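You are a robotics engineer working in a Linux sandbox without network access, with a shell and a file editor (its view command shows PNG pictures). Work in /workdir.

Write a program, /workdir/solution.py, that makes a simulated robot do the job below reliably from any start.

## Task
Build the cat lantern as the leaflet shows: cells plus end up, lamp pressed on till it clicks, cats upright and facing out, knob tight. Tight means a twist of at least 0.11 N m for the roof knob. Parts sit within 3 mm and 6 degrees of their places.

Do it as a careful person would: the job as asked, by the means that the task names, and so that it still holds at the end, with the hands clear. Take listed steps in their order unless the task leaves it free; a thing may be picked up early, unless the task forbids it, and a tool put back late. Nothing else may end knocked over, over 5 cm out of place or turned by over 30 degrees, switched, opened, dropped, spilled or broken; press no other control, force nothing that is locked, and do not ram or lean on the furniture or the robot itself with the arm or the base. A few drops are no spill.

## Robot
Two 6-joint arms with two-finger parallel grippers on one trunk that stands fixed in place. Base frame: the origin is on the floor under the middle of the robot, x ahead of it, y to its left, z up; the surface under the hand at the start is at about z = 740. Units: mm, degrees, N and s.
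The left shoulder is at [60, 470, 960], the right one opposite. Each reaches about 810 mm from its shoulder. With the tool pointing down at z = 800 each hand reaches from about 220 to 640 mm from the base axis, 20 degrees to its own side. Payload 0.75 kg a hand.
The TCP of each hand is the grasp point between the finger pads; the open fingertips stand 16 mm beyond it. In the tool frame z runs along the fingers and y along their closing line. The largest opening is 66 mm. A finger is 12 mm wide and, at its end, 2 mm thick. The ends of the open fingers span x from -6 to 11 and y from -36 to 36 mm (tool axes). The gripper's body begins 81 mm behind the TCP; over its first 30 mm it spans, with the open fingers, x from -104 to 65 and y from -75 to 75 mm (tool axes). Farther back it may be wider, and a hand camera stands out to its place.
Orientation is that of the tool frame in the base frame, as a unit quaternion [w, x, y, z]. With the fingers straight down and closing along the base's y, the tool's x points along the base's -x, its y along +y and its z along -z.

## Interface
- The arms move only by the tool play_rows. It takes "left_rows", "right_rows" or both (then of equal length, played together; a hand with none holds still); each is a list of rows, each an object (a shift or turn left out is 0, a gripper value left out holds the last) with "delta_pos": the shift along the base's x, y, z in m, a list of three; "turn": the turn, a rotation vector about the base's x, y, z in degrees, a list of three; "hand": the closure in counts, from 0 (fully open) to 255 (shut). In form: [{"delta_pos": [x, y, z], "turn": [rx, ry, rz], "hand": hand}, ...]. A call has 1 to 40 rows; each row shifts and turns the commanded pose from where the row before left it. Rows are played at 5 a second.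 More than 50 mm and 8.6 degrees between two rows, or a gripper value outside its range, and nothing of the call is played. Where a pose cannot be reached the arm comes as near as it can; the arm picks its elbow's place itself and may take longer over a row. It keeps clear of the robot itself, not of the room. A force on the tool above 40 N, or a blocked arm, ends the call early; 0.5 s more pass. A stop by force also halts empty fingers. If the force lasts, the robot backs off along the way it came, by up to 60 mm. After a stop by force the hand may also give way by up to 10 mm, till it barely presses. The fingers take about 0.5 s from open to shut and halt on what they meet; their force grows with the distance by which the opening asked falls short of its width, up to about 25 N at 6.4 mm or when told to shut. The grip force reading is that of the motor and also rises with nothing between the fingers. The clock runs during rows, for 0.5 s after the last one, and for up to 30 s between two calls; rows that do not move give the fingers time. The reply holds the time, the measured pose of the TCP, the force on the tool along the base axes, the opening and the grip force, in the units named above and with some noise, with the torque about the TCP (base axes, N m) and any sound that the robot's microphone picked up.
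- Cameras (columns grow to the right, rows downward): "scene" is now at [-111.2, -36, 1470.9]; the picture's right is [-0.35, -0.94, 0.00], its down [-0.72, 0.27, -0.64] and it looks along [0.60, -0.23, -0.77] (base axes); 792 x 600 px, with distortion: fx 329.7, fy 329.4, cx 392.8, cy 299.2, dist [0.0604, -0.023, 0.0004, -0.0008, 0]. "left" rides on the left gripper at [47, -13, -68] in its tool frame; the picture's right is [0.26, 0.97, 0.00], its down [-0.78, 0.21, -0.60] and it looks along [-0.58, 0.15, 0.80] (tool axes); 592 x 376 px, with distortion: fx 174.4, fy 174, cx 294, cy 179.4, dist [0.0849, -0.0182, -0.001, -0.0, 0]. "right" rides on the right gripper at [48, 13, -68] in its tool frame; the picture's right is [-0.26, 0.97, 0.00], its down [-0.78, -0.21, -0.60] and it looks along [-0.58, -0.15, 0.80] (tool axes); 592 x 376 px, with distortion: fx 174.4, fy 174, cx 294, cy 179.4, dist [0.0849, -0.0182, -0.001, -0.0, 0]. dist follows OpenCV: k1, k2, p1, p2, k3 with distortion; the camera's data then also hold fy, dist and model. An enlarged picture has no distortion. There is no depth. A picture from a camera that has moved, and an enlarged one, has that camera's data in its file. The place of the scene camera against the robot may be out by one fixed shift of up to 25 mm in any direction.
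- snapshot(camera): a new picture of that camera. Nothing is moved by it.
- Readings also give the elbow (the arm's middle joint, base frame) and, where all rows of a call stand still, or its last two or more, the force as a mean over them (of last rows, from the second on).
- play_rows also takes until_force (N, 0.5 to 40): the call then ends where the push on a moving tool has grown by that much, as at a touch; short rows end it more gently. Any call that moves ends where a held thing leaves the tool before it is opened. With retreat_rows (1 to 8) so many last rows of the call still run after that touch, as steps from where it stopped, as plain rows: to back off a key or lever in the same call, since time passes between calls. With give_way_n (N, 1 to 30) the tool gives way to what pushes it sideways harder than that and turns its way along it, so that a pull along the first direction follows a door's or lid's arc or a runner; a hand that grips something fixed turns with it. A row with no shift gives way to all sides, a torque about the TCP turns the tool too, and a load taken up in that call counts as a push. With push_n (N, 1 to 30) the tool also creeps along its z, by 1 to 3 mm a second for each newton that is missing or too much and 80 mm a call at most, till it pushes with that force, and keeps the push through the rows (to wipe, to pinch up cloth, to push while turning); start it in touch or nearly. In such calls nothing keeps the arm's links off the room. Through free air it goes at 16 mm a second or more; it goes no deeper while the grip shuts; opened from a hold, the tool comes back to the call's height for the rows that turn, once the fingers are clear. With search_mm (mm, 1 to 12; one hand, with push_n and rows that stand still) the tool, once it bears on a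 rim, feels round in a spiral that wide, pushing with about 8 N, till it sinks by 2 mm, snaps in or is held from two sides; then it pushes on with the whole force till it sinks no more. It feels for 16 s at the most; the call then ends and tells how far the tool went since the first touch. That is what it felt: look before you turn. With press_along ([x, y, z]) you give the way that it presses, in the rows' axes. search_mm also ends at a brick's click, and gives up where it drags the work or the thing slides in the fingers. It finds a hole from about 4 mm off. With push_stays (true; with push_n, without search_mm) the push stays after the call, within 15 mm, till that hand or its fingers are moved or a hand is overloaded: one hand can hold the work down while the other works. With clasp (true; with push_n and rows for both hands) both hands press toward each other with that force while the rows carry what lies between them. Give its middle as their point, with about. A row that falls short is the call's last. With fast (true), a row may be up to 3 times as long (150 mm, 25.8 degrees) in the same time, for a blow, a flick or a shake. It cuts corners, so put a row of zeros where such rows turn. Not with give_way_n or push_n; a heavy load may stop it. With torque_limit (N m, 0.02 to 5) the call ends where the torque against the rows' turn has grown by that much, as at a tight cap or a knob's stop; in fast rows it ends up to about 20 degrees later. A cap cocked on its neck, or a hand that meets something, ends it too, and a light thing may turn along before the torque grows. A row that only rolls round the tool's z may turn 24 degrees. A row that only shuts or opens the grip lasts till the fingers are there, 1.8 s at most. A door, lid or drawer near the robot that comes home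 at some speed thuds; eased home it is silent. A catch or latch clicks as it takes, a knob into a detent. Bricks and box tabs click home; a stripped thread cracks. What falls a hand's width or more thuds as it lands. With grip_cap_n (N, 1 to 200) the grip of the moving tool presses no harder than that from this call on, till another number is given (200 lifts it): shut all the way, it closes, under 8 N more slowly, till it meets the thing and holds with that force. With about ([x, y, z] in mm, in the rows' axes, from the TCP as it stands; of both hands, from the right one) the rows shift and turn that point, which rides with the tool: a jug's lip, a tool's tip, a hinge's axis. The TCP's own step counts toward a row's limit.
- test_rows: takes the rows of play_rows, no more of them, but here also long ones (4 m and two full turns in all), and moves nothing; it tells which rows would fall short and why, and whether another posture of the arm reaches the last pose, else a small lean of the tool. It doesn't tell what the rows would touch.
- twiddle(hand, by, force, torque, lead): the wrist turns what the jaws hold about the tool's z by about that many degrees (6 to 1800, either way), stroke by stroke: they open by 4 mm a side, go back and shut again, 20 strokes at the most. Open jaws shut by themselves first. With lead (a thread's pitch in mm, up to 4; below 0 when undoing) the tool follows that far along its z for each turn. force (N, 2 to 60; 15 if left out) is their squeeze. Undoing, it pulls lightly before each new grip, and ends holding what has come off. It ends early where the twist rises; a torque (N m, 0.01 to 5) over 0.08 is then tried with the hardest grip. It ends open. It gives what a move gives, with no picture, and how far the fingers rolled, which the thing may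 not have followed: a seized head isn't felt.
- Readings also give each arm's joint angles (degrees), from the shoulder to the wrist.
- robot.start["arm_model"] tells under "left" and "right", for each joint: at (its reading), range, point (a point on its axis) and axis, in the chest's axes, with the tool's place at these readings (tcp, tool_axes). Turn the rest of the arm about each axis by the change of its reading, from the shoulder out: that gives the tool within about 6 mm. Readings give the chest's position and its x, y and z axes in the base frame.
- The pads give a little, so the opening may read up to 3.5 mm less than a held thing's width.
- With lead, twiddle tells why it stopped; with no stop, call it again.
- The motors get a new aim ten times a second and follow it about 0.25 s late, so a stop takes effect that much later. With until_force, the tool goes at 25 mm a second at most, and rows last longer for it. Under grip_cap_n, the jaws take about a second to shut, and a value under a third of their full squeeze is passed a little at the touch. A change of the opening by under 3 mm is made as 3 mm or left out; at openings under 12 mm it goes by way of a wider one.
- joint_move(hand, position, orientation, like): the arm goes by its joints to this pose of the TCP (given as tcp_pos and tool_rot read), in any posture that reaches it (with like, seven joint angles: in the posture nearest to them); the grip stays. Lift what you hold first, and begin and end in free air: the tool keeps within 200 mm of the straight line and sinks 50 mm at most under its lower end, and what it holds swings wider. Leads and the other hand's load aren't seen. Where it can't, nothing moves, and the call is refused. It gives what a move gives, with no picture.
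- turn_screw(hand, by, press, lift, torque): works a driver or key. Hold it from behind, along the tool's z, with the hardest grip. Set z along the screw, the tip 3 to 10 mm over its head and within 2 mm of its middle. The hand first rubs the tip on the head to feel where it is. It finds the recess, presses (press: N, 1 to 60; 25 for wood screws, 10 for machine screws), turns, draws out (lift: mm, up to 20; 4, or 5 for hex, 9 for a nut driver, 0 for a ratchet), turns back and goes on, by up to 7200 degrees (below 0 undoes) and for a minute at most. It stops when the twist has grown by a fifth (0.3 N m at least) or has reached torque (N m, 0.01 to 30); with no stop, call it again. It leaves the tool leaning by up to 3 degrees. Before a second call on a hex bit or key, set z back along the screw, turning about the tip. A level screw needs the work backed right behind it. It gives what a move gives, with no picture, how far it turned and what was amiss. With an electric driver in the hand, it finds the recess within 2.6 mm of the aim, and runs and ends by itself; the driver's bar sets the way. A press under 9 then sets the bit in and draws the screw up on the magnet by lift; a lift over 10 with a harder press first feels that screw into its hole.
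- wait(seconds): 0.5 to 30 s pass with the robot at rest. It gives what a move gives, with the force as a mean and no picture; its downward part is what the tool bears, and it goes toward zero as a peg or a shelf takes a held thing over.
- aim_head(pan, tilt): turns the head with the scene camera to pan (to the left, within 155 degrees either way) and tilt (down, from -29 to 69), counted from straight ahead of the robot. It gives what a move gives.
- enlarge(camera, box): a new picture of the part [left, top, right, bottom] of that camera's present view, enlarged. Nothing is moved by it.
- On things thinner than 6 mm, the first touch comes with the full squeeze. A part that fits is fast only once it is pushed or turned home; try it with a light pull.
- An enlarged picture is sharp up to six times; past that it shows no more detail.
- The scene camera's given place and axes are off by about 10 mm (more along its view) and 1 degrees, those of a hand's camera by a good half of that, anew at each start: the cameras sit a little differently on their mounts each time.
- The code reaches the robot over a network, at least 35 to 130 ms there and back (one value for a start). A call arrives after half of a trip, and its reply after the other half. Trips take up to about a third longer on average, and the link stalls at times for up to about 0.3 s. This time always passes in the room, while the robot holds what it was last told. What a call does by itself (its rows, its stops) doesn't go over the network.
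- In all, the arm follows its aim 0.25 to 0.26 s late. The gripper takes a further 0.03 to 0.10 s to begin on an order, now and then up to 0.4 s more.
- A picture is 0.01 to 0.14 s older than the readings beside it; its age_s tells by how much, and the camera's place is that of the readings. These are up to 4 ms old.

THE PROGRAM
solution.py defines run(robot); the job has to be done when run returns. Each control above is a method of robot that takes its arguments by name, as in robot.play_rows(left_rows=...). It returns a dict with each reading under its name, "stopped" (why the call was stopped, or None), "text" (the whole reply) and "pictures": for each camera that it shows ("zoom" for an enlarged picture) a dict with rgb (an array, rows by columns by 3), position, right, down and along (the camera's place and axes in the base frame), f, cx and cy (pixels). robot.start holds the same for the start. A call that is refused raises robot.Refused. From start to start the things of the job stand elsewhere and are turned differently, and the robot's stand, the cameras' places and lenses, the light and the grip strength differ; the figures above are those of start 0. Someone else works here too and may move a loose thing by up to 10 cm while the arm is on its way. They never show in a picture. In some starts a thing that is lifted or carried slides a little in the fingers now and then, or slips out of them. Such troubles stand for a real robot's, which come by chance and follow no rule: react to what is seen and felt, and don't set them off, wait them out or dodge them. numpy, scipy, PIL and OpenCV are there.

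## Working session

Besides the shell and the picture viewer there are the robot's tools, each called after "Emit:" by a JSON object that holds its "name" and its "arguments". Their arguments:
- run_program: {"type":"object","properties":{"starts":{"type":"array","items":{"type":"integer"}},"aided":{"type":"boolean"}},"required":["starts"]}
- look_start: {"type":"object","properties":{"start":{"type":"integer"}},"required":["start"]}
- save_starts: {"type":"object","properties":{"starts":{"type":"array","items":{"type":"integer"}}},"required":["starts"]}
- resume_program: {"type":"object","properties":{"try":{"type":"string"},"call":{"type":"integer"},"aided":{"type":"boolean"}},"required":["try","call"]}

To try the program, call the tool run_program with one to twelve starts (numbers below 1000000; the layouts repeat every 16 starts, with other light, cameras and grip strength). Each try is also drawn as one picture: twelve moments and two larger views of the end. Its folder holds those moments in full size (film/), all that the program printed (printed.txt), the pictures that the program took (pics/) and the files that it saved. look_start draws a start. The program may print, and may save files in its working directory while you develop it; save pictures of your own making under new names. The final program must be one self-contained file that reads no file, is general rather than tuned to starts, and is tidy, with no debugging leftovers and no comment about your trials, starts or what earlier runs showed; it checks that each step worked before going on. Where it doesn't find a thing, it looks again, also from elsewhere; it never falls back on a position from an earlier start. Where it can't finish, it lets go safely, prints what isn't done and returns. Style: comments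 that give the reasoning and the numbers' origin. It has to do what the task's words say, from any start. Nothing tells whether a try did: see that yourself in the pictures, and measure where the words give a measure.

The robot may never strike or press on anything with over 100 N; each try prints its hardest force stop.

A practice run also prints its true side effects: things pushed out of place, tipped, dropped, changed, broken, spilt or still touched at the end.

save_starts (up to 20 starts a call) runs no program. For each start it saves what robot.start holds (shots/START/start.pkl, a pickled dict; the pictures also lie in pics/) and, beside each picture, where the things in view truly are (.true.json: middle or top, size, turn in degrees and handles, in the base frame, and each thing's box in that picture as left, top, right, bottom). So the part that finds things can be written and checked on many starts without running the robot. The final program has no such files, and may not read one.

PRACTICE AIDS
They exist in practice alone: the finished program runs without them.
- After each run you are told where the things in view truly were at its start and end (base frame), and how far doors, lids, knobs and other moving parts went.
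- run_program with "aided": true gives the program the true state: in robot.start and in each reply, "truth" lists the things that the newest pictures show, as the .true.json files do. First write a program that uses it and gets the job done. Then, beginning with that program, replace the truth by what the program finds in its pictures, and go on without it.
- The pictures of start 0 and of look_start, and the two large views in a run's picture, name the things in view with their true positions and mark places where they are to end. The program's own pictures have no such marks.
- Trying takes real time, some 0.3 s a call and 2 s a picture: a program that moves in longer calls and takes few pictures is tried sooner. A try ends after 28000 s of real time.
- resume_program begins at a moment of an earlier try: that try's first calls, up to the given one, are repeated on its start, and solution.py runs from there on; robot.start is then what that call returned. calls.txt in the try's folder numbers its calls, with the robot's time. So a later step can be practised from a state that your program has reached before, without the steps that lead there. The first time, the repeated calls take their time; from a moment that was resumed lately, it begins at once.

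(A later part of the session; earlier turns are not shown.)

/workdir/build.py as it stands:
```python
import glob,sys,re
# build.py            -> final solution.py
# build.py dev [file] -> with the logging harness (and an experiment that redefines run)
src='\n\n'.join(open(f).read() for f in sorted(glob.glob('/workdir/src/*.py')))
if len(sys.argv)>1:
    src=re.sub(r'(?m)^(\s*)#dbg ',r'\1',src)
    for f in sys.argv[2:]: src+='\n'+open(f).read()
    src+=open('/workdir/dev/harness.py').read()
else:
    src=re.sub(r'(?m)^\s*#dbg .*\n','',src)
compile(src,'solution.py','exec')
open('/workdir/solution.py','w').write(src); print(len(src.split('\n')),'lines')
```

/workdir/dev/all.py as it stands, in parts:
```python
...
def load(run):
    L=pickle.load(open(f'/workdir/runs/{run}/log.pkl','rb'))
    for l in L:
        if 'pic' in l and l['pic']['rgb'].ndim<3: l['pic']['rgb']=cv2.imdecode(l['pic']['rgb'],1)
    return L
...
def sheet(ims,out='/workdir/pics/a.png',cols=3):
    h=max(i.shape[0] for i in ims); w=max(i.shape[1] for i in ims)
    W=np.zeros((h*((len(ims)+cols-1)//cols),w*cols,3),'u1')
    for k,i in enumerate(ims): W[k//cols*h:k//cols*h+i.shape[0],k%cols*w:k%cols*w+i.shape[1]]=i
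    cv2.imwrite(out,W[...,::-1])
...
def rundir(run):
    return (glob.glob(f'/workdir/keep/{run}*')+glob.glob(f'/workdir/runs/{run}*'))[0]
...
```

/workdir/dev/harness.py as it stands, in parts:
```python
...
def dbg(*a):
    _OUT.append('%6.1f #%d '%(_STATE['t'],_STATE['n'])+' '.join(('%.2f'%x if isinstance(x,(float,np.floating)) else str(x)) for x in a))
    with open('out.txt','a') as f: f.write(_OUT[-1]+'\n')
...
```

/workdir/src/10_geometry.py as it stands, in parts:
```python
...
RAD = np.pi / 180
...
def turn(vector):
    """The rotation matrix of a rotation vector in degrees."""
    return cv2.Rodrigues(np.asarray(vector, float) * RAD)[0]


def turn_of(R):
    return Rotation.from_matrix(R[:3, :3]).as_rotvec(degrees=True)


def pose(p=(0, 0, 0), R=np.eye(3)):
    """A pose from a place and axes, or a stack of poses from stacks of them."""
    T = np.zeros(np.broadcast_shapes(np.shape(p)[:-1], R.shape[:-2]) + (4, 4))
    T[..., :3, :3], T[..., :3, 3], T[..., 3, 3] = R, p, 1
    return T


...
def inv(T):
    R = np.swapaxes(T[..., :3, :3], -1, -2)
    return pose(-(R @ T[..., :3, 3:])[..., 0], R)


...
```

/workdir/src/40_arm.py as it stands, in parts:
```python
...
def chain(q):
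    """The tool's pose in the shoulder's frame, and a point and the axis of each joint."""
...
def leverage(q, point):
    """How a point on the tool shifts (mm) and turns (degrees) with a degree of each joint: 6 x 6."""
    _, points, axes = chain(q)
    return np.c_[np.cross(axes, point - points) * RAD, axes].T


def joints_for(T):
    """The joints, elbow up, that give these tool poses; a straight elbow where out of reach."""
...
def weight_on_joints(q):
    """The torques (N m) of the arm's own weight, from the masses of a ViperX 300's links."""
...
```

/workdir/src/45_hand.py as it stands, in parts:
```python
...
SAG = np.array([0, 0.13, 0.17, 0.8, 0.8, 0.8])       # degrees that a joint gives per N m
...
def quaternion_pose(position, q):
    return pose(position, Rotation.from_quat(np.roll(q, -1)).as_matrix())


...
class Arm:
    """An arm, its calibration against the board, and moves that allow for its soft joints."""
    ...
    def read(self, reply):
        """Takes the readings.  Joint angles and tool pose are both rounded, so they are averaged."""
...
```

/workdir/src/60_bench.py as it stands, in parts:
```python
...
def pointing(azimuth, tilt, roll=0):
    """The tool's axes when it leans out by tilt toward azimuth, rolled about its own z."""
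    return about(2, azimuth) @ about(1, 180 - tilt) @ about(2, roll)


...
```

View /workdir/pics/a.png

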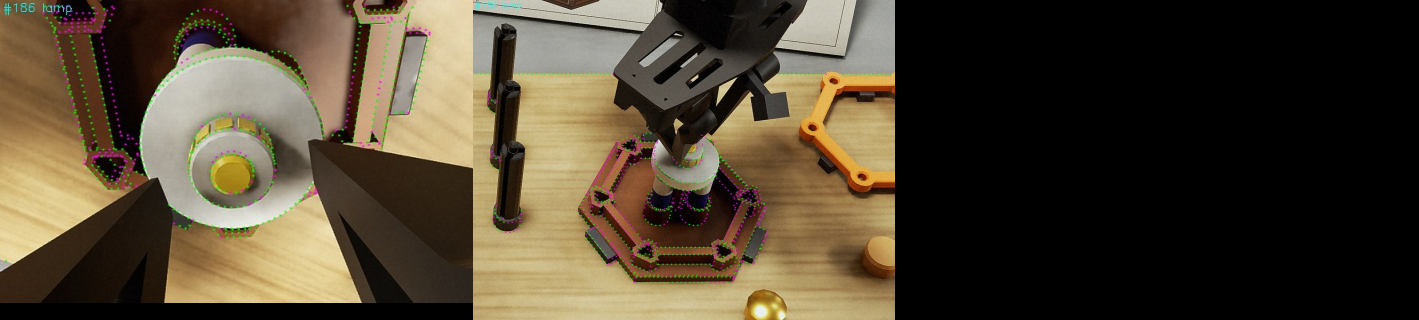

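```bash
cd /workdir && for s in 21 23 24 26; do mkdir -p keep/011_start$s; cp runs/011_start$s/log.pkl keep/011_start$s/; done; cat > dev/j2.py <<'EOF'
from all import *
class R: pass
def trace(run):
    """per play_rows call with motion: side, index, list of commanded q per row, q before, q after, reply"""
    L=pickle.load(open(rundir(run)+'/log.pkl','rb')); r=R(); r.start=L[0][2]
    arms={s:Arm(r,s) for s in('left','right')}; out=[]
    for i,(n,k,c) in enumerate(L):
        if n=='play_rows':
            for s,a in arms.items():
                rows=k.get(s+'_rows')
                if rows is None: continue
                qs=[]
                for row in rows:
                    a.sent=pose(a.sent[:3,3]+np.array(row.get('delta_pos',[0,0,0]))*1000,turn(row.get('turn',[0,0,0]))@a.sent[:3,:3]); qs.append(joints_for(a.sent))
                q0=a.q; a.read(c); out.append((s,i,np.array(qs),q0,a.q,c,k))
        if 'left_joint angles' in c:
            for a in arms.values(): a.read(c)
    return out
if __name__=='__main__':
    for s,i,qs,q0,q1,c,k in trace(sys.argv[1]):
        if int(sys.argv[2])<=i<=int(sys.argv[3]) and len(qs)>1:
            g=SAG*weight_on_joints(q1)
            print(i,'moved',(q1-q0)[[0,1,2,4]],'lead',(qs[-2]-q1+g)[[0,1,2,4]],'rest',(qs[-1]-q1+g)[[0,1,2,4]],len(qs))
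EOF
cd dev; python j2.py 011_start26 78 110; echo; python j2.py 011_start21 176 246
```

```text
78 moved [ 0.34  4.23  3.01 -5.62] lead [ 0.1   0.62  0.19 -0.23] rest [-0.    0.22 -0.15 -0.05] 14
83 moved [ 0.03  0.01  0.35 -1.04] lead [-0.19  0.43  0.56 -0.03] rest [-0.09  0.18  0.19  0.23] 4
84 moved [-0.08 -0.    0.65 -0.15] lead [-0.2   0.31  0.2   0.67] rest [-0.08  0.18 -0.25  0.43] 4
85 moved [-0.03  0.04 -0.61  0.89] lead [-0.2   0.3  -0.18 -0.04] rest [-0.08  0.14  0.22 -0.33] 4
86 moved [-0.01 -0.    0.49 -0.73] lead [-0.11 -0.08  0.26 -0.12] rest [-0.06  0.14 -0.07  0.04] 4
87 moved [-0.04  0.4  -0.51  0.09] lead [-0.03  0.49  1.02 -0.8 ] rest [-0.02  0.06  0.71 -0.65] 6
88 moved [-0.   -0.04  0.42 -0.05] lead [ 0.09 -0.74  0.14  0.4 ] rest [-0.02 -0.31 -0.17  0.25] 4
93 moved [-0.17 -0.08  0.47 -0.53] lead [-0.06 -1.22  0.33  0.05] rest [ 0.06 -0.7   0.05  0.25] 4
94 moved [ 0.1  -0.25  0.05  0.16] lead [ 0.14 -1.42  0.4   0.32] rest [ 0.03 -0.78  0.09  0.15] 4
95 moved [ 0.1  -0.56  0.29  0.09] lead [-0.01 -1.13  0.18 -0.13] rest [-0.06 -0.42 -0.14  0.04] 4
96 moved [-0.   -0.01 -0.41  0.08] lead [-0.17  0.38 -0.12 -0.3 ] rest [-0.06 -0.29  0.17 -0.11] 4
97 moved [-0.04  0.28  0.43 -1.07] lead [-0.15  0.59  0.44 -0.04] rest [-0.06 -0.12  0.2   0.19] 8
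98 moved [ 0.   -0.01 -0.1   0.9 ] lead [-0.18 -1.25 -0.38  0.36] rest [-0.07 -0.54 -0.14  0.13] 4
103 moved [ 0.01  0.05 -1.25  1.14] lead [ 0.01  0.61 -0.1  -0.02] rest [-0.02 -0.13  0.19 -0.28] 4
104 moved [ 0.01  0.55  0.11 -0.57] lead [-0.04  0.32  0.44 -0.1 ] rest [-0.04 -0.49  0.2   0.1 ] 4
105 moved [-0.02 -0.01 -0.03  0.19] lead [-0.06 -1.36  0.55  0.18] rest [-0.02 -0.59  0.29  0.03] 4
106 moved [-0.04 -0.01  0.75 -0.8 ] lead [0.03 0.44 0.26 0.04] rest [ 0.02 -0.36 -0.03  0.19] 5
107 moved [-0.01 -0.01  0.27 -0.42] lead [ 0.15  0.62 -0.43  0.13] rest [ 0.04 -0.19 -0.14  0.29] 5
108 moved [-0.04  1.03  0.42 -1.16] lead [ 0.14  0.56  0.47 -0.39] rest [ 0.08 -0.25  0.17 -0.23] 8
110 moved [-0.47 -4.4   1.79  2.79] lead [-0.37 -1.6   0.27  0.59] rest [-0.24 -0.79 -0.03  0.43] 9

176 moved [ 0.2   0.37 -0.08 -0.22] lead [-0.21  0.51 -0.39 -0.02] rest [-0.33 -0.27 -0.12  0.09] 5
177 moved [-0.13  0.08  0.11 -0.37] lead [-0.33  0.78  0.21 -0.19] rest [-0.2  -0.   -0.05 -0.08] 5
178 moved [-0.02 -0.2   0.39 -0.82] lead [-0.17  0.2  -0.45  0.75] rest [-0.17  0.2  -0.45  0.75] 8
179 moved [-0.01 -0.07  0.15 -0.27] lead [-0.17  0.27 -0.59  1.02] rest [-0.17  0.27 -0.59  1.02] 8
180 moved [ 0.01 -0.02  0.13 -0.34] lead [-0.18  0.29 -0.72  1.36] rest [-0.18  0.29 -0.72  1.36] 8
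181 moved [ 0.03  0.28  0.34 -1.54] lead [-0.21  0.01 -1.07  2.91] rest [-0.21  0.01 -1.07  2.91] 8
183 moved [ 0.19 -1.51 -0.96  4.41] lead [-0.34 -3.32 -2.33  4.6 ] rest [-0.37 -2.54 -2.05  4.48] 9
188 moved [-13.77  -8.98  30.31 -19.56] lead [-0.55 -4.69 -1.05  4.84] rest [-0.42 -3.7  -1.49  5.14] 12
192 moved [-0.59 -1.05  0.38 -0.09] lead [-0.48 -4.67 -1.14  5.33] rest [-0.34 -3.48 -1.57  5.21] 5
196 moved [ 0.24  5.36 -0.03 -3.7 ] lead [-0.4  -3.68 -0.82  4.7 ] rest [-0.54 -4.97 -1.24  5.03] 5
197 moved [-0.18 -0.05  0.4  -1.81] lead [-0.56 -4.87 -0.87  5.14] rest [-0.46 -3.78 -1.33  5.33] 5
198 moved [-0.02  0.05 -0.07 -0.09] lead [-0.49 -4.98 -0.84  4.87] rest [-0.45 -3.69 -1.22  4.97] 4
199 moved [-0.03 -7.35 -0.62  7.07] lead [-0.33 -4.65 -1.94  5.44] rest [-0.39 -3.36 -1.45  5.28] 6
201 moved [-0.02  0.04  0.01 -0.  ] lead [-0.31 -4.79 -2.08  5.77] rest [-0.37 -3.5  -1.57  5.55] 6
205 moved [ 0.01  5.46  0.21 -4.58] lead [-0.29 -3.76 -0.54  4.81] rest [-0.39 -5.05 -1.07  5.11] 6
206 moved [ 0.09  0.95  0.58 -2.06] lead [-0.3  -3.77 -0.67  4.84] rest [-0.43 -4.86 -1.29  5.2 ] 4
207 moved [-0.03 -0.38 -0.14 -0.81] lead [-0.42 -5.17 -1.21  4.94] rest [-0.41 -4.24 -1.13  5.27] 4
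208 moved [ 0.11 -7.06 -0.44  7.47] lead [-0.38 -4.51 -2.11  5.61] rest [-0.48 -3.64 -1.5   5.24] 6
210 moved [ 0.01  0.9  -0.44 -0.15] lead [-0.59 -3.44 -1.82  5.25] rest [-0.52 -4.18 -1.18  5.34] 6
214 moved [-0.04  4.46  0.83 -4.55] lead [-0.63 -3.79 -0.73  4.87] rest [-0.5  -4.48 -1.34  5.23] 7
215 moved [-0.23  1.53 -0.34 -1.33] lead [-0.46 -3.9  -0.31  4.36] rest [-0.32 -4.52 -0.89  4.73] 4
216 moved [ 0.11  0.57  0.56 -1.45] lead [-0.24 -3.92 -0.53  4.8 ] rest [-0.35 -4.5  -1.2   5.16] 4
218 moved [-0.05 -3.77 -0.51  3.63] lead [-0.31 -4.57 -1.71  5.43] rest [-0.32 -4.   -1.07  5.1 ] 6
219 moved [ 14.31   6.89 -31.46  25.61] lead [-0.38 -1.46 -2.99  4.71] rest [-0.5  -1.95 -2.37  4.38] 11
223 moved [-0.13  1.64 -0.33 -2.04] lead [-0.58 -1.26 -3.09  4.35] rest [-0.47 -1.94 -2.36  4.52] 7
228 moved [-0.24  1.41 -1.04 -0.16] lead [-0.48 -1.39 -3.04  4.49] rest [-0.36 -2.27 -2.32  4.71] 4
229 moved [-0.02  0.55 -0.37  0.47] lead [-0.19 -1.48 -2.75  4.5 ] rest [-0.31 -2.49 -2.03  4.29] 4
230 moved [ 0.04  0.14  0.34 -0.07] lead [-0.18 -1.75 -1.55  4.01] rest [-0.31 -2.61 -2.25  4.16] 4
231 moved [ 0.01 -0.49 -0.41 -0.23] lead [-0.18 -3.14 -2.59  4.1 ] rest [-0.29 -2.12 -1.91  4.25] 4
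232 moved [ 0.    0.96  0.4  -0.76] lead [-0.28 -1.39 -1.2   3.86] rest [-0.32 -2.32 -1.82  4.09] 10
233 moved [-0.02 -0.33  0.55 -0.64] lead [-0.25 -2.63 -1.61  4.06] rest [-0.31 -1.69 -2.21  4.26] 7
234 moved [ 0.03 -0.67 -0.59  1.48] lead [-0.17 -2.94 -2.82  4.59] rest [-0.31 -2.01 -2.2   4.36] 5
239 moved [-0.01  1.65 -2.55  0.63] lead [-0.4  -1.33 -2.62  4.33] rest [-0.32 -2.21 -1.99  4.11] 4
240 moved [ 0.01 -0.21  0.73 -0.35] lead [-0.37 -2.96 -1.95  4.13] rest [-0.33 -2.1  -2.55  4.3 ] 5
241 moved [ 0.    0.43 -1.15  0.54] lead [-0.41 -1.62 -2.19  3.98] rest [-0.33 -2.47 -1.69  3.83] 4
242 moved [-0.01 -0.32  0.92 -0.57] lead [-0.41 -3.14 -1.85  4.03] rest [-0.33 -2.36 -2.22  4.14] 5
243 moved [-0.05  0.25  0.53 -1.26] lead [-0.24 -2.87 -2.26  4.47] rest [-0.3  -2.08 -2.58  4.57] 11
244 moved [ 0.03  0.14 -0.16 -0.05] lead [-0.25 -2.72 -1.92  4.03] rest [-0.33 -1.93 -2.24  4.13] 11
245 moved [ 0.08 -0.98 -0.39  1.56] lead [-0.24 -2.73 -2.14  4.34] rest [-0.38 -1.94 -2.46  4.22] 6
```

```bash
cd /workdir/dev && cat j1.py | head -30; cat > j3.py <<'EOF'
from j2 import *
from scipy.optimize import least_squares
def data(run,side):
    D=[]; prev={}
    for s,i,qs,q0,q1,c,k in trace(run):
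        if 'push_n' in k or c['stopped']: break
        p=prev.get(s); prev[s]=qs[-1]
        if s!=side or p is None or len(qs)<2 or abs(c[s+'_ft_force'][2])>3.5: continue
        D.append((i,np.r_[[p],qs],q0,q1,weight_on_joints(q0),weight_on_joints(q1)))
    return D
def table(run,side,j):
    for i,qs,q0,q1,w0,w1 in data(run,side):
        g=SAG[j]*w1[j]
        if abs(q1[j]-q0[j])>.15: print(i,len(qs),'moved %.2f w %.1f lead %.2f rest %.2f'%(q1[j]-q0[j],w1[j],qs[-2,j]-q1[j]+g,qs[-1,j]-q1[j]+g))
if __name__=='__main__':
    import itertools
    for run,side in (('011_start26','left'),('011_start26','right'),('011_start21','right'),('011_start23','right'),('011_start24','left'),('007_start10','right'),('007_start10','left')):
        D=data(run,side); print(run,side,len(D))
        for j in range(6):
            rows=[(np.sign(qs[-2,j]-qs[-1,j]),w1[j],qs[-2,j]-q1[j],q1[j]-q0[j],q1[j]) for i,qs,q0,q1,w0,w1 in D if abs(q1[j]-q0[j])>.15 and abs(qs[-2,j]-qs[-1,j])>.05 and np.sign(qs[-2,j]-qs[-1,j])==np.sign(q1[j]-q0[j])]
            s,w,y,m,q=np.array(rows).T
            A=np.c_[np.ones_like(s),w,s,s*np.abs(w),s*(np.abs(m)<2)]
            x=np.linalg.solve(A.T@A+1e-3*np.eye(5),A.T@y); r=y-A@x
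            print('   j%d n=%d w %.1f..%.1f'%(j+1,len(s),w.min(),w.max()),x,'rms small %.3f big %.3f'%(r[np.abs(m)<2].std(),r[np.abs(m)>2].std()))
EOF
python j3.py 2>&1 | grep -v Warn
```

```text
from all import *
L=Log('007')
class R0: start=L.start
# rebuild commanded joints per call
data={}
for side in('right','left'):
    a=Arm(R0,side); sh=inv(a.shoulder)
    # commanded start pose: exactly straight down; position unknown by a shift -> estimated as in Arm
    sent=a.sent.copy(); rec=[]
    tprev=0
    for n,(name,k,r) in enumerate(L.calls):
        if n==0: continue
        if 'left_joint angles' not in r: tprev=r.get('t',tprev); continue
        a.read(r); cmds=[]
        if name=='play_rows' and side+'_rows' in k:
            for row in k[side+'_rows']:
                sent=pose(sent[:3,3]+np.array(row.get('delta_pos',[0,0,0]))*1000,turn(row.get('turn',[0,0,0]))@sent[:3,:3]); cmds.append(joints_for(sent))
        rec.append(dict(n=n,name=name,t0=tprev,t=r['t'],cmds=np.array(cmds),q=a.q.copy(),cmd=joints_for(sent),f=a.force.copy(),stopped=r['stopped'],w=a.width)); tprev=r['t']
    data[side]=rec
pickle.dump(data,open('j1.pkl','wb'))
for side in('right','left'):
  rec=data[side]
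  for p,r in zip(rec,rec[1:]):
    if (28<r['n']<75 and side=='right') or (236<r['n']<285 and side=='left'):
        e=r['cmd']-r['q']+SAG*weight_on_joints(r['q'])
        print(r['n'],r['name'][:4],len(r['cmds']),'%.1f'%(r['t']-r['t0']),'dq',r['q']-p['q'],'e',e,'pk',(r['cmds'][-2]-r['cmd']) if len(r['cmds'])>2 else '')
011_start26 left 87
   j1 n=29 w 0.0..0.0 [ 0.01  0.    0.17  0.   -0.07] rms small 0.135 big 0.125
   j2 n=55 w 1.7..9.0 [-0.42 -0.12  0.12  0.1  -0.12] rms small 0.147 big 0.206
   j3 n=60 w 1.4..3.6 [-0.35 -0.03  0.61 -0.09 -0.04] rms small 0.188 big 0.331
   j4 n=53 w -0.4..0.4 [ 0.07 -1.38  0.21 -0.08 -0.14] rms small 0.300 big 0.227
   j5 n=70 w -0.2..0.4 [ 0.16 -1.2   0.1   0.29 -0.  ] rms small 0.274 big 0.303
   j6 n=50 w -0.0..0.0 [-0.08 14.24  0.09  4.93 -0.01] rms small 0.310 big 0.294
011_start26 right 35
   j1 n=17 w 0.0..0.0 [-0.1   0.    0.12  0.    0.03] rms small 0.038 big 0.127
   j2 n=25 w 1.7..8.7 [-0.29 -0.13  0.15  0.08  0.08] rms small 0.166 big 0.151
   j3 n=24 w 2.9..3.6 [ 1.25 -0.57 -1.06  0.44 -0.19] rms small 0.173 big 0.234
   j4 n=19 w -0.4..0.4 [ 0.21 -0.1   0.1   1.4  -0.06] rms small 0.152 big 0.561
   j5 n=32 w -0.2..0.5 [-0.06  0.53  0.05  0.48  0.09] rms small 0.125 big 0.216
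   j6 n=26 w -0.0..0.0 [-0.17 15.45  0.05 12.03  0.07] rms small 0.130 big 0.348
011_start21 right 61
   j1 n=30 w 0.0..0.0 [-0.11  0.    0.11  0.   -0.03] rms small 0.101 big 0.196
   j2 n=49 w 1.7..9.2 [ 0.09 -0.18 -0.    0.12  0.09] rms small 0.255 big 0.192
   j3 n=47 w 2.5..3.7 [-1.78  0.35  1.15 -0.27 -0.1 ] rms small 0.339 big 0.377
   j4 n=35 w -0.4..0.4 [ 0.18 -0.27  0.13  0.35 -0.03] rms small 0.180 big 0.253
   j5 n=49 w -0.3..0.5 [ 0.25 -1.67  0.19 -0.58  0.06] rms small 0.194 big 0.252
   j6 n=47 w -0.0..0.0 [-0.21 19.92  0.12 10.4  -0.06] rms small 0.244 big 0.227
011_start23 right 69
   j1 n=29 w 0.0..0.0 [0.08 0.   0.13 0.   0.08] rms small 0.117 big 0.165
   j2 n=58 w 1.7..9.3 [-0.19 -0.14  0.21  0.08  0.15] rms small 0.116 big 0.112
   j3 n=53 w 2.5..3.7 [-0.68  0.06 -0.09  0.13  0.03] rms small 0.162 big 0.223
   j4 n=48 w -0.3..0.4 [-0.12 -0.97  0.04  0.34 -0.  ] rms small 0.234 big 0.202
   j5 n=54 w -0.2..0.4 [ 0.16 -1.09  0.21 -0.09  0.01] rms small 0.253 big 0.198
   j6 n=55 w -0.0..0.0 [ 0.08 12.24  0.32 -4.62 -0.14] rms small 0.271 big 0.225
011_start24 left 47
   j1 n=36 w 0.0..0.0 [ 0.1   0.    0.21  0.   -0.12] rms small 0.126 big 0.222
   j2 n=38 w 1.7..9.1 [-0.22 -0.17  0.27  0.08 -0.06] rms small 0.183 big 0.175
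   j3 n=35 w 2.2..3.8 [-0.41  0.    0.23  0.06 -0.09] rms small 0.227 big 0.249
   j4 n=36 w -0.5..0.4 [-0.19  1.32 -0.06  3.33  0.11] rms small 0.285 big 0.850
   j5 n=41 w -0.6..0.5 [ 0.17 -0.67  0.14  0.45 -0.07] rms small 0.375 big 0.297
   j6 n=38 w -0.0..0.0 [ 0.12 23.6   0.36 19.88 -0.24] rms small 0.323 big 0.302
007_start10 right 86
   j1 n=35 w 0.0..0.0 [-0.19  0.    0.19  0.    0.03] rms small 0.099 big 0.246
   j2 n=52 w 1.7..7.4 [-0.34 -0.14  0.04  0.1   0.01] rms small 0.127 big 0.154
   j3 n=56 w 1.9..3.6 [ 0.44 -0.29 -0.21  0.16  0.11] rms small 0.235 big 0.147
   j4 n=45 w -0.5..0.5 [-0.    1.96 -0.2   2.85  0.44] rms small 0.202 big 0.412
   j5 n=68 w -0.5..0.5 [ 0.08 -0.86  0.21 -0.41  0.  ] rms small 0.283 big 0.283
   j6 n=55 w -0.1..0.0 [-0.16  6.05 -0.12 22.02  0.24] rms small 0.223 big 0.394
007_start10 left 81
   j1 n=29 w 0.0..0.0 [-0.07  0.    0.09  0.    0.03] rms small 0.137 big 0.174
   j2 n=56 w 1.7..7.7 [-0.15 -0.07  0.08  0.09  0.03] rms small 0.242 big 0.230
   j3 n=53 w 1.6..3.6 [-0.25 -0.17  0.64 -0.09 -0.03] rms small 0.251 big 0.187
   j4 n=40 w -0.4..0.5 [-0.15 -0.67  0.15 -0.31 -0.09] rms small 0.113 big 0.139
   j5 n=61 w -0.6..0.4 [-0.04 -0.28  0.23 -0.57 -0.06] rms small 0.214 big 0.239
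   j6 n=43 w -0.0..0.1 [ 0.05  2.02  0.2   0.69 -0.17] rms small 0.257 big 0.164
```

```bash
cd /workdir && cat > dev/x4.py <<'EOF'
def run(robot):
    arms=[Arm(robot,'right'),Arm(robot,'left')]
    Q=[joints_for(pose((430,270,10),pointing(30,8))),joints_for(pose((330,-250,30),pointing(-40,35,40)))]
    for a,q in zip(arms,Q):
        T=a.shoulder@chain(q)[0]
        r=robot.joint_move(hand=a.side,position=T[:3,3].tolist(),orientation=np.roll(Rotation.from_matrix(T[:3,:3]).as_quat(),1).tolist()); a.read(r); a.sent=chain(q)[0]
        dbg(a.side,q,a.q-q,r['text'][-200:])
    rec=[]
    def go(ds,tag):
        rows={}
        for a,q in zip(arms,Q):
            rr=[]
            for d in ds:
                T=chain(q+d)[0]; rr.append({'delta_pos':((T[:3,3]-a.sent[:3,3])/1000).tolist(),'turn':turn_of(T@inv(a.sent)).tolist()}); a.sent=T
            rows[a.side+'_rows']=rr
        r=robot.play_rows(**rows)
        for a in arms: a.read(r)
        rec.append((tag,ds[-1],r['t'],[a.q-q for a,q in zip(arms,Q)],[a.force for a in arms]))
    S=np.array([1,-1,1,1,1,1]); d=0
    for n,s in ((20,.1),(35,-.1),(30,.1)):
        for k in range(n): d+=s; go([d*S],'stair')
    for k in range(4): go([d*S],'hold')
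    for step in (-3,2.5,-2.5,.5,.5,.5,.5,.5,-.5,-.5,-.5,-.5,-.5,-.5):
        d+=step; go([d*S],'step')
        for k in range(2): go([d*S],'hold')
    for n in (3,3,10,10,25,25):
        e=1.5 if d<0 else -1.5
        go([x*S for x in np.linspace(d,e,n+1)[1:]],'ramp%d'%n); d=e
        for k in range(2): go([d*S],'hold')
    for amp in (1.5,1.5,1.0,1.0):
        d=-d/abs(d)*.5
        go([(d+amp*(1-k/12)*(-1)**(k//2))*S for k in range(13)],'dither%.1f'%amp)
        go([d*S],'hold')
    pickle.dump((Q,rec),open('rec.pkl','wb'))
EOF
python build.py dev dev/x4.py
```

```text
1933 lines
```

Emit:
{"name": "run_program", "arguments": {"starts": [21], "aided": true}}

```text
start 21: the program ran to its end; ended at 136 s after 152 calls; force stops 0; side effects: none; picture: runs/012_start21/film.png
truly, at the start (base frame, mm): alkaline cell middle [247.0, 170.0, 765.0], turned 5.0 degrees; alkaline cell middle [337.0, 119.0, 779.0], turned 29.0 degrees; alkaline cell middle [267.0, -149.0, 779.0], turned -145.0 degrees; lamp diffuser middle [345.0, -324.0, 763.0], turned 51.0 degrees; corner post middle [382.0, -8.0, 801.0], turned -90.0 degrees; corner post middle [382.0, -58.0, 801.0], turned -90.0 degrees; corner post middle [437.0, -8.0, 801.0], turned -90.0 degrees; corner post middle [437.0, -58.0, 801.0], turned -90.0 degrees; corner post middle [492.0, -8.0, 801.0], turned -90.0 degrees; corner post middle [492.0, -58.0, 801.0], turned -90.0 degrees; cat panel middle [383.0, 145.0, 789.0], turned -90.0 degrees; cat panel middle [383.0, 65.0, 789.0], turned -90.0 degrees; cat panel middle [438.0, 145.0, 789.0], turned -90.0 degrees; cat panel middle [438.0, 65.0, 789.0], turned -90.0 degrees; cat panel middle [493.0, 145.0, 789.0], turned -90.0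 degrees; cat panel middle [493.0, 65.0, 789.0], turned -90.0 degrees
truly, at the end (base frame, mm): alkaline cell middle [247.0, 170.0, 765.0], turned 5.0 degrees; alkaline cell middle [337.0, 119.0, 779.0], turned 29.0 degrees; alkaline cell middle [267.0, -149.0, 779.0], turned -145.0 degrees; lamp diffuser middle [345.0, -324.0, 763.0], turned 51.0 degrees; corner post middle [382.0, -8.0, 801.0], turned -90.0 degrees; corner post middle [382.0, -58.0, 801.0], turned -90.0 degrees; corner post middle [437.0, -8.0, 801.0], turned -90.0 degrees; corner post middle [437.0, -58.0, 801.0], turned -90.0 degrees; corner post middle [492.0, -8.0, 801.0], turned -90.0 degrees; corner post middle [492.0, -58.0, 801.0], turned -90.0 degrees; cat panel middle [383.0, 145.0, 789.0], turned -90.0 degrees; cat panel middle [383.0, 65.0, 789.0], turned -90.0 degrees; cat panel middle [438.0, 145.0, 789.0], turned -90.0 degrees; cat panel middle [438.0, 65.0, 789.0], turned -90.0 degrees; cat panel middle [493.0, 145.0, 789.0], turned -90.0 degrees; cat panel middle [493.0, 65.0, 789.0], turned -90.0 degrees
 135.8 #151 END real 109 cpu 0ATE['n']+=1; _STATE['t']=r.get('t',_STATE['t'])
           ~~~~~~~~~~~~^^
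Refused: row 1 steps farther than a row can; nothing moved
```

```bash
cd /workdir && head -4 runs/012_start21/out.txt | cut -c1-200; cat > dev/j4.py <<'EOF'
from j2 import *
def plot(series,title,w=640,h=300,yr=None):
    im=np.full((h,w,3),255,'u1'); al=np.concatenate([s for s,_ in series]); lo,hi=al.min(0)-1e-6,al.max(0)+1e-6
    if yr: lo[1],hi[1]=yr
    f=lambda p:np.round((np.array(p)-lo)/(hi-lo)*[w-30,-(h-30)]+[25,h-15]).astype(np.int32)
    for y in np.arange(np.ceil(lo[1]*2)/2,hi[1],.5):
        cv2.line(im,tuple(f([lo[0],y]).tolist()),tuple(f([hi[0],y]).tolist()),(225,225,225)); cv2.putText(im,'%.1f'%y,(0,int(f([0,y])[1])),0,.3,(0,0,0))
    for s,c in series:
        cv2.polylines(im,[f(s)],False,c,1,cv2.LINE_AA)
        for p in f(s): cv2.circle(im,tuple(p.tolist()),1,c,-1)
    cv2.putText(im,title,(30,12),0,.45,(0,0,0)); return im
def rebuilt(run):
    L=pickle.load(open(rundir(run)+'/log.pkl','rb')); r=R(); r.start=L[0][2]
    arms={s:Arm(r,s) for s in('right','left')}; out={s:[] for s in arms}
    for n,k,c in L[1:]:
        for s,a in arms.items():
            if n=='joint_move' and k['hand']==s: a.sent=inv(a.shoulder)@quaternion_pose(k['position'],k['orientation'])
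            qs=[]
            for row in k.get(s+'_rows',[]):
                a.sent=pose(a.sent[:3,3]+np.array(row.get('delta_pos',[0,0,0]))*1000,turn(row.get('turn',[0,0,0]))@a.sent[:3,:3]); qs.append(joints_for(a.sent))
            if 'left_joint angles' in c: a.read(c); out[s].append((c['t'],joints_for(a.sent),a.q,a.force,qs))
    return out
if __name__=='__main__':
    out=rebuilt(sys.argv[1]); ims=[]
    for j in range(6):
        for s in out:
            t,c,q=(np.array([o[i] for o in out[s][2:]]) for i in range(3))
            ims.append(plot([(np.c_[t,c[:,j]-c[0,j]],(0,0,255)),(np.c_[t,q[:,j]-c[0,j]],(220,0,0))],'%s j%d'%(s,j+1),760,230))
    sheet(ims,cols=2)
EOF
cd dev; python j4.py 012_start21
```

```text
   1.3 #1 right [32.25 25.37 71.86 -0.32 74.78  2.31] [ 0.    0.3   0.76 -0.06  0.42  0.09]  25.7, 0.0, 72.6, -0.4, 75.2, 2.4]
right_elbow: [215.0, -372.0, 1204.8]
chest position: [0.1, -0.1, 960.0]
chest axes: [[1.0, 0.0, 0.0], [0.0, 1.0, 0.0], [0.0, 0.0, 1.0]]
```

View /workdir/pics/a.png

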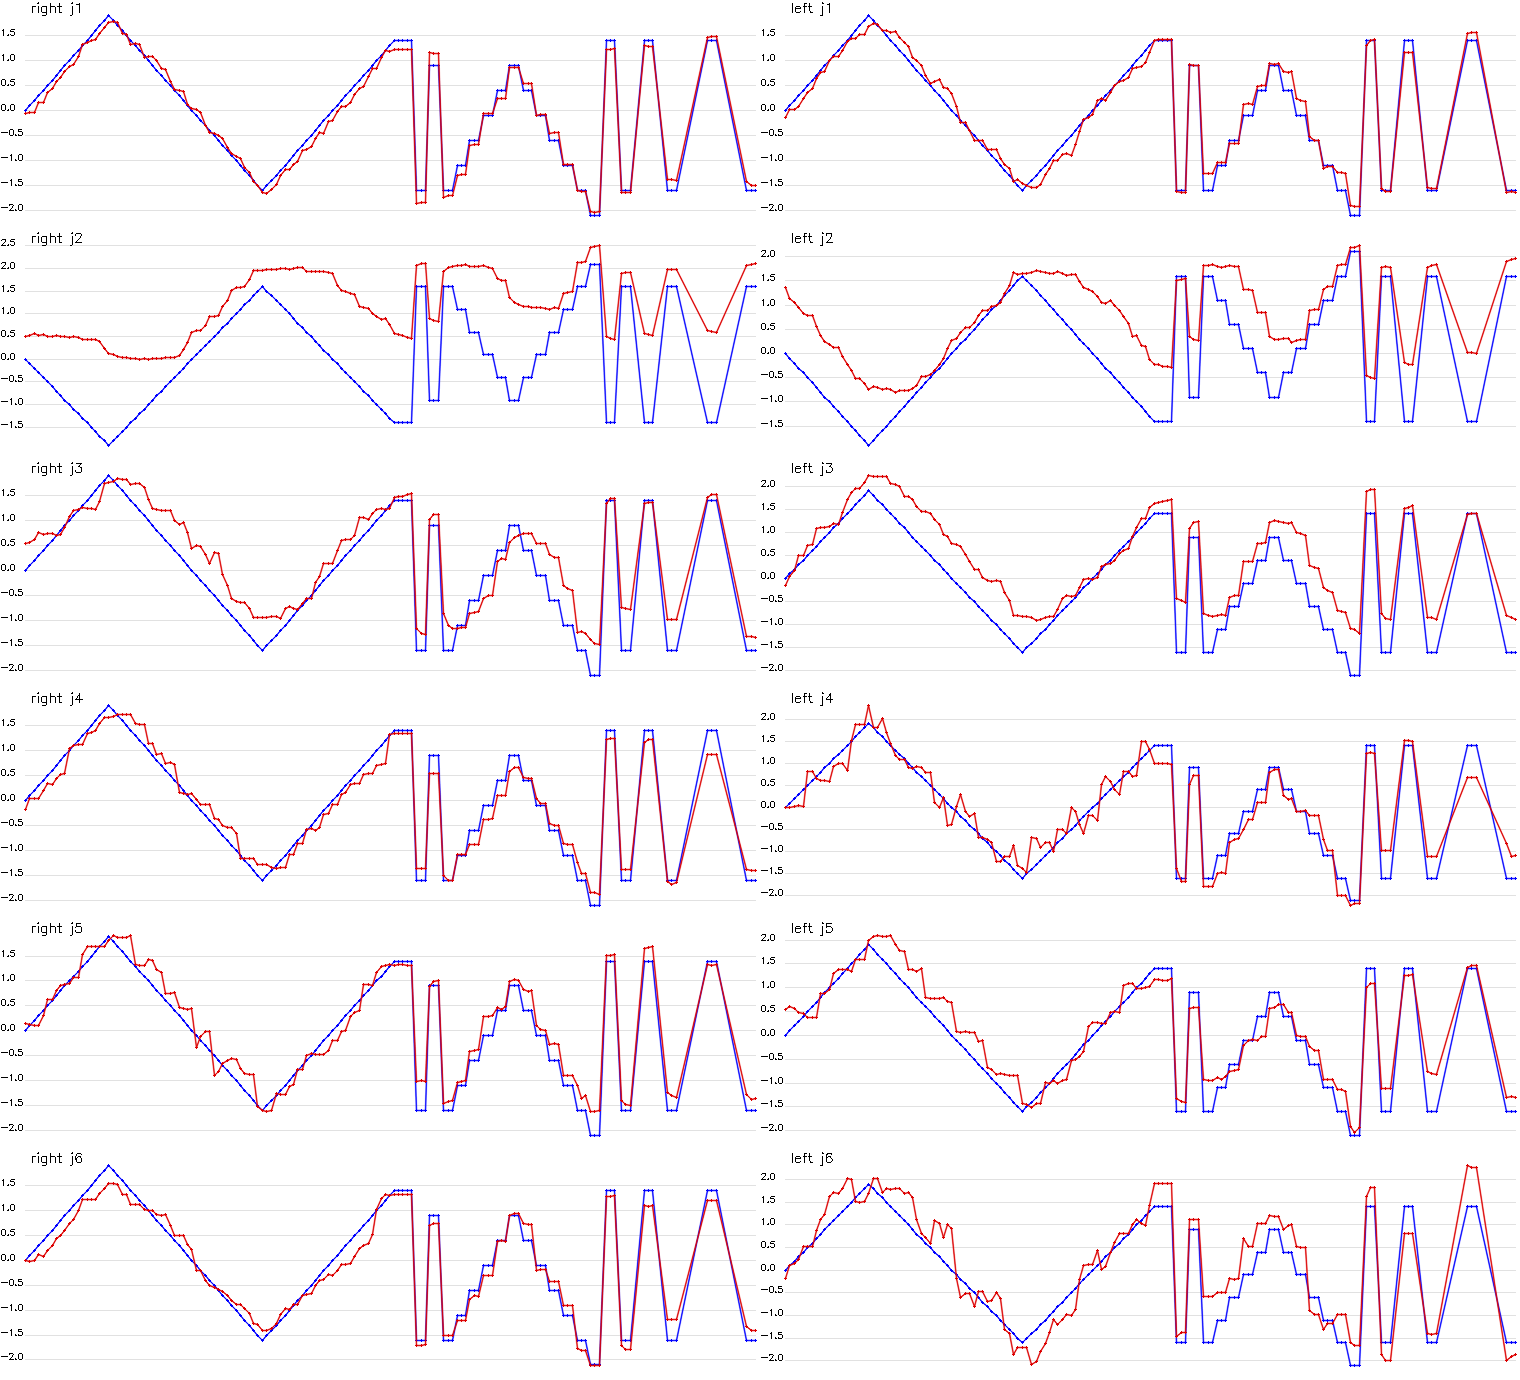

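```bash
cd /workdir/dev && cat > j5.py <<'EOF'
from j4 import *
def torques(run):
    L=pickle.load(open(rundir(run)+'/log.pkl','rb')); out=rebuilt(run); res={}
    cs=[c for n,k,c in L[1:] if 'left_joint angles' in c]
    for s in out:
        rows=[]
        for (t,c,q,f,qs),r in zip(out[s],cs):
            J=leverage(q,chain(q)[0][:3,3]); tau=J[:3].T@f/RAD/1000+J[3:].T@np.array(r[s+'_torque'])
            rows.append((t,c,q,tau,weight_on_joints(q),f,r[s+'_torque']))
        res[s]=[np.array(x) for x in zip(*rows[2:])]
    return res
if __name__=='__main__':
    res=torques('012_start21'); ims=[]
    for j in range(6):
        for s in res:
            t,c,q,tau,w,f,m=res[s]; e=(c-q)[:,j]; k=np.polyfit(e,tau[:,j],1); print(s,j+1,'slope Nm/deg %.2f corr %.2f'%(k[0],np.corrcoef(e,tau[:,j])[0,1]),'w %.2f'%w[:,j].mean(),'tau range',np.percentile(tau[:,j],[5,95]))
            ims.append(plot([(np.c_[t,e-e.mean()],(0,0,255)),(np.c_[t,-tau[:,j]/tau[:,j].std()*e.std()],(220,0,0))],'%s j%d lead / torque'%(s,j+1),760,200))
    sheet(ims,cols=2)
EOF
python j5.py
```

```text
right 1 slope Nm/deg -0.49 corr -0.23 w 0.00 tau range [-0.52  0.41]
left 1 slope Nm/deg -0.23 corr -0.12 w 0.00 tau range [-0.49  0.5 ]
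right 2 slope Nm/deg 0.11 corr 0.10 w 7.20 tau range [-0.94  1.29]
left 2 slope Nm/deg -0.35 corr -0.47 w 4.11 tau range [-0.11  1.16]
right 3 slope Nm/deg -6.82 corr -0.73 w 3.56 tau range [-4.34  3.86]
left 3 slope Nm/deg -6.64 corr -0.89 w 3.63 tau range [-3.13  3.2 ]
right 4 slope Nm/deg -0.55 corr -0.67 w 0.01 tau range [-0.29  0.27]
left 4 slope Nm/deg -0.10 corr -0.28 w 0.07 tau range [-0.16  0.21]
right 5 slope Nm/deg -6.05 corr -0.56 w 0.15 tau range [-3.63  2.8 ]
left 5 slope Nm/deg -3.90 corr -0.74 w 0.46 tau range [-2.02  1.83]
right 6 slope Nm/deg -0.13 corr -0.56 w -0.00 tau range [-0.07  0.06]
left 6 slope Nm/deg -0.02 corr -0.13 w 0.03 tau range [-0.1  0.1]
```

View /workdir/pics/a.png

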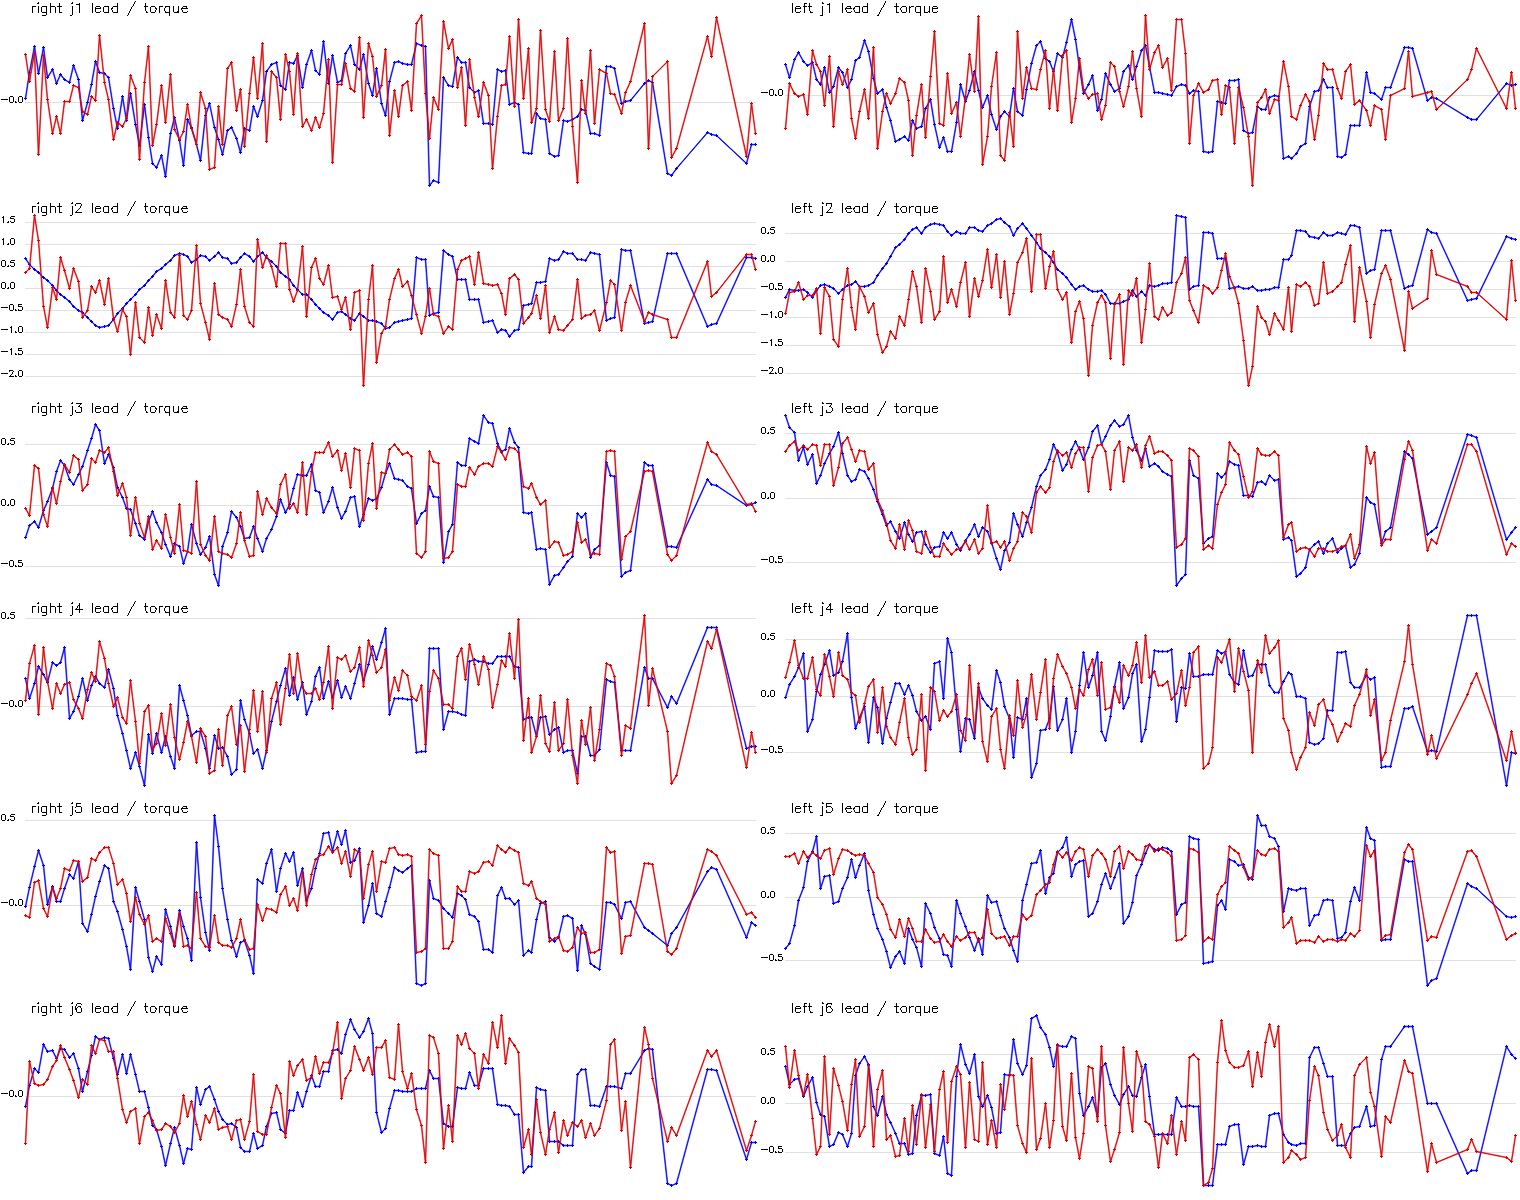

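```bash
cd /workdir/dev && cat > j6.py <<'EOF'
from j5 import *
res=torques('012_start21'); ims=[]
for s,segs in (('left',[(6,19),(32,54),(68,84)]),('right',[(36,54),(72,84)])):
    t,c,q,tau,w,f,m=res[s]; E=[]
    for a,b in segs:
        e=(q-c)[a:b]; e=e-e.mean(0); J=leverage(q[a],chain(q[a])[0][:3,3]); E.append(np.c_[e@J.T,e])
    A=np.concatenate(E); print(s,'q',q[0]); print(' std',A.std(0))
    for lag in (1,2,3,5): print(' ac',lag,np.concatenate([e[lag:]*e[:-lag] for e in E]).mean(0)/A.var(0))
    print(np.corrcoef(A[:,:6].T)); print(np.corrcoef(A[:,6:].T))
EOF
python j6.py
```

```text
left q [-36.1   -5.99 119.03  -4.01  33.96  46.59]
 std [0.47 0.51 0.48 0.13 0.14 0.14 0.1  0.09 0.11 0.26 0.17 0.32]
 ac 1 [ 0.48  0.38  0.4  -0.13  0.41  0.53  0.59  0.57  0.56  0.38  0.42  0.63]
 ac 2 [ 0.    0.24  0.03 -0.24 -0.06  0.22  0.25  0.29  0.11 -0.13  0.03  0.19]
 ac 3 [-0.18  0.14  0.09 -0.   -0.19 -0.03  0.24 -0.05 -0.29 -0.12 -0.27 -0.02]
 ac 5 [-0.28 -0.23 -0.23  0.11 -0.43 -0.47 -0.43 -0.36 -0.48 -0.34 -0.47 -0.55]
[[ 1.    0.04  0.19 -0.03 -0.4   0.26]
 [ 0.04  1.   -0.22  0.39  0.09 -0.09]
 [ 0.19 -0.22  1.   -0.46 -0.37  0.01]
 [-0.03  0.39 -0.46  1.    0.11 -0.26]
 [-0.4   0.09 -0.37  0.11  1.   -0.01]
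 [ 0.26 -0.09  0.01 -0.26 -0.01  1.  ]]
[[ 1.   -0.1   0.   -0.7   0.23  0.77]
 [-0.1   1.   -0.67  0.16  0.24 -0.17]
 [ 0.   -0.67  1.    0.   -0.61  0.04]
 [-0.7   0.16  0.    1.   -0.23 -0.86]
 [ 0.23  0.24 -0.61 -0.23  1.    0.24]
 [ 0.77 -0.17  0.04 -0.86  0.24  1.  ]]
right q [32.29 25.77 72.51 -0.41 75.02  2.4 ]
 std [0.49 0.63 0.43 0.16 0.16 0.15 0.07 0.09 0.15 0.13 0.23 0.17]
 ac 1 [0.05 0.38 0.62 0.48 0.01 0.59 0.29 0.45 0.53 0.28 0.33 0.77]
 ac 2 [-0.17 -0.15  0.3   0.21 -0.31  0.2  -0.16 -0.07  0.01 -0.02 -0.02  0.44]
 ac 3 [-0.33 -0.17  0.18 -0.01 -0.08  0.09  0.02 -0.04 -0.01 -0.    0.01  0.04]
 ac 5 [-0.33 -0.25 -0.05 -0.29 -0.15 -0.22 -0.15 -0.03 -0.24 -0.11 -0.23 -0.34]
[[ 1.    0.42  0.12  0.63 -0.66  0.07]
 [ 0.42  1.    0.01  0.58 -0.46  0.13]
 [ 0.12  0.01  1.    0.26 -0.09 -0.1 ]
 [ 0.63  0.58  0.26  1.   -0.47  0.22]
 [-0.66 -0.46 -0.09 -0.47  1.   -0.39]
 [ 0.07  0.13 -0.1   0.22 -0.39  1.  ]]
[[ 1.    0.17 -0.05 -0.59 -0.05  0.43]
 [ 0.17  1.   -0.84  0.06  0.47  0.41]
 [-0.05 -0.84  1.   -0.16 -0.62 -0.43]
 [-0.59  0.06 -0.16  1.   -0.11 -0.42]
 [-0.05  0.47 -0.62 -0.11  1.    0.42]
 [ 0.43  0.41 -0.43 -0.42  0.42  1.  ]]
```

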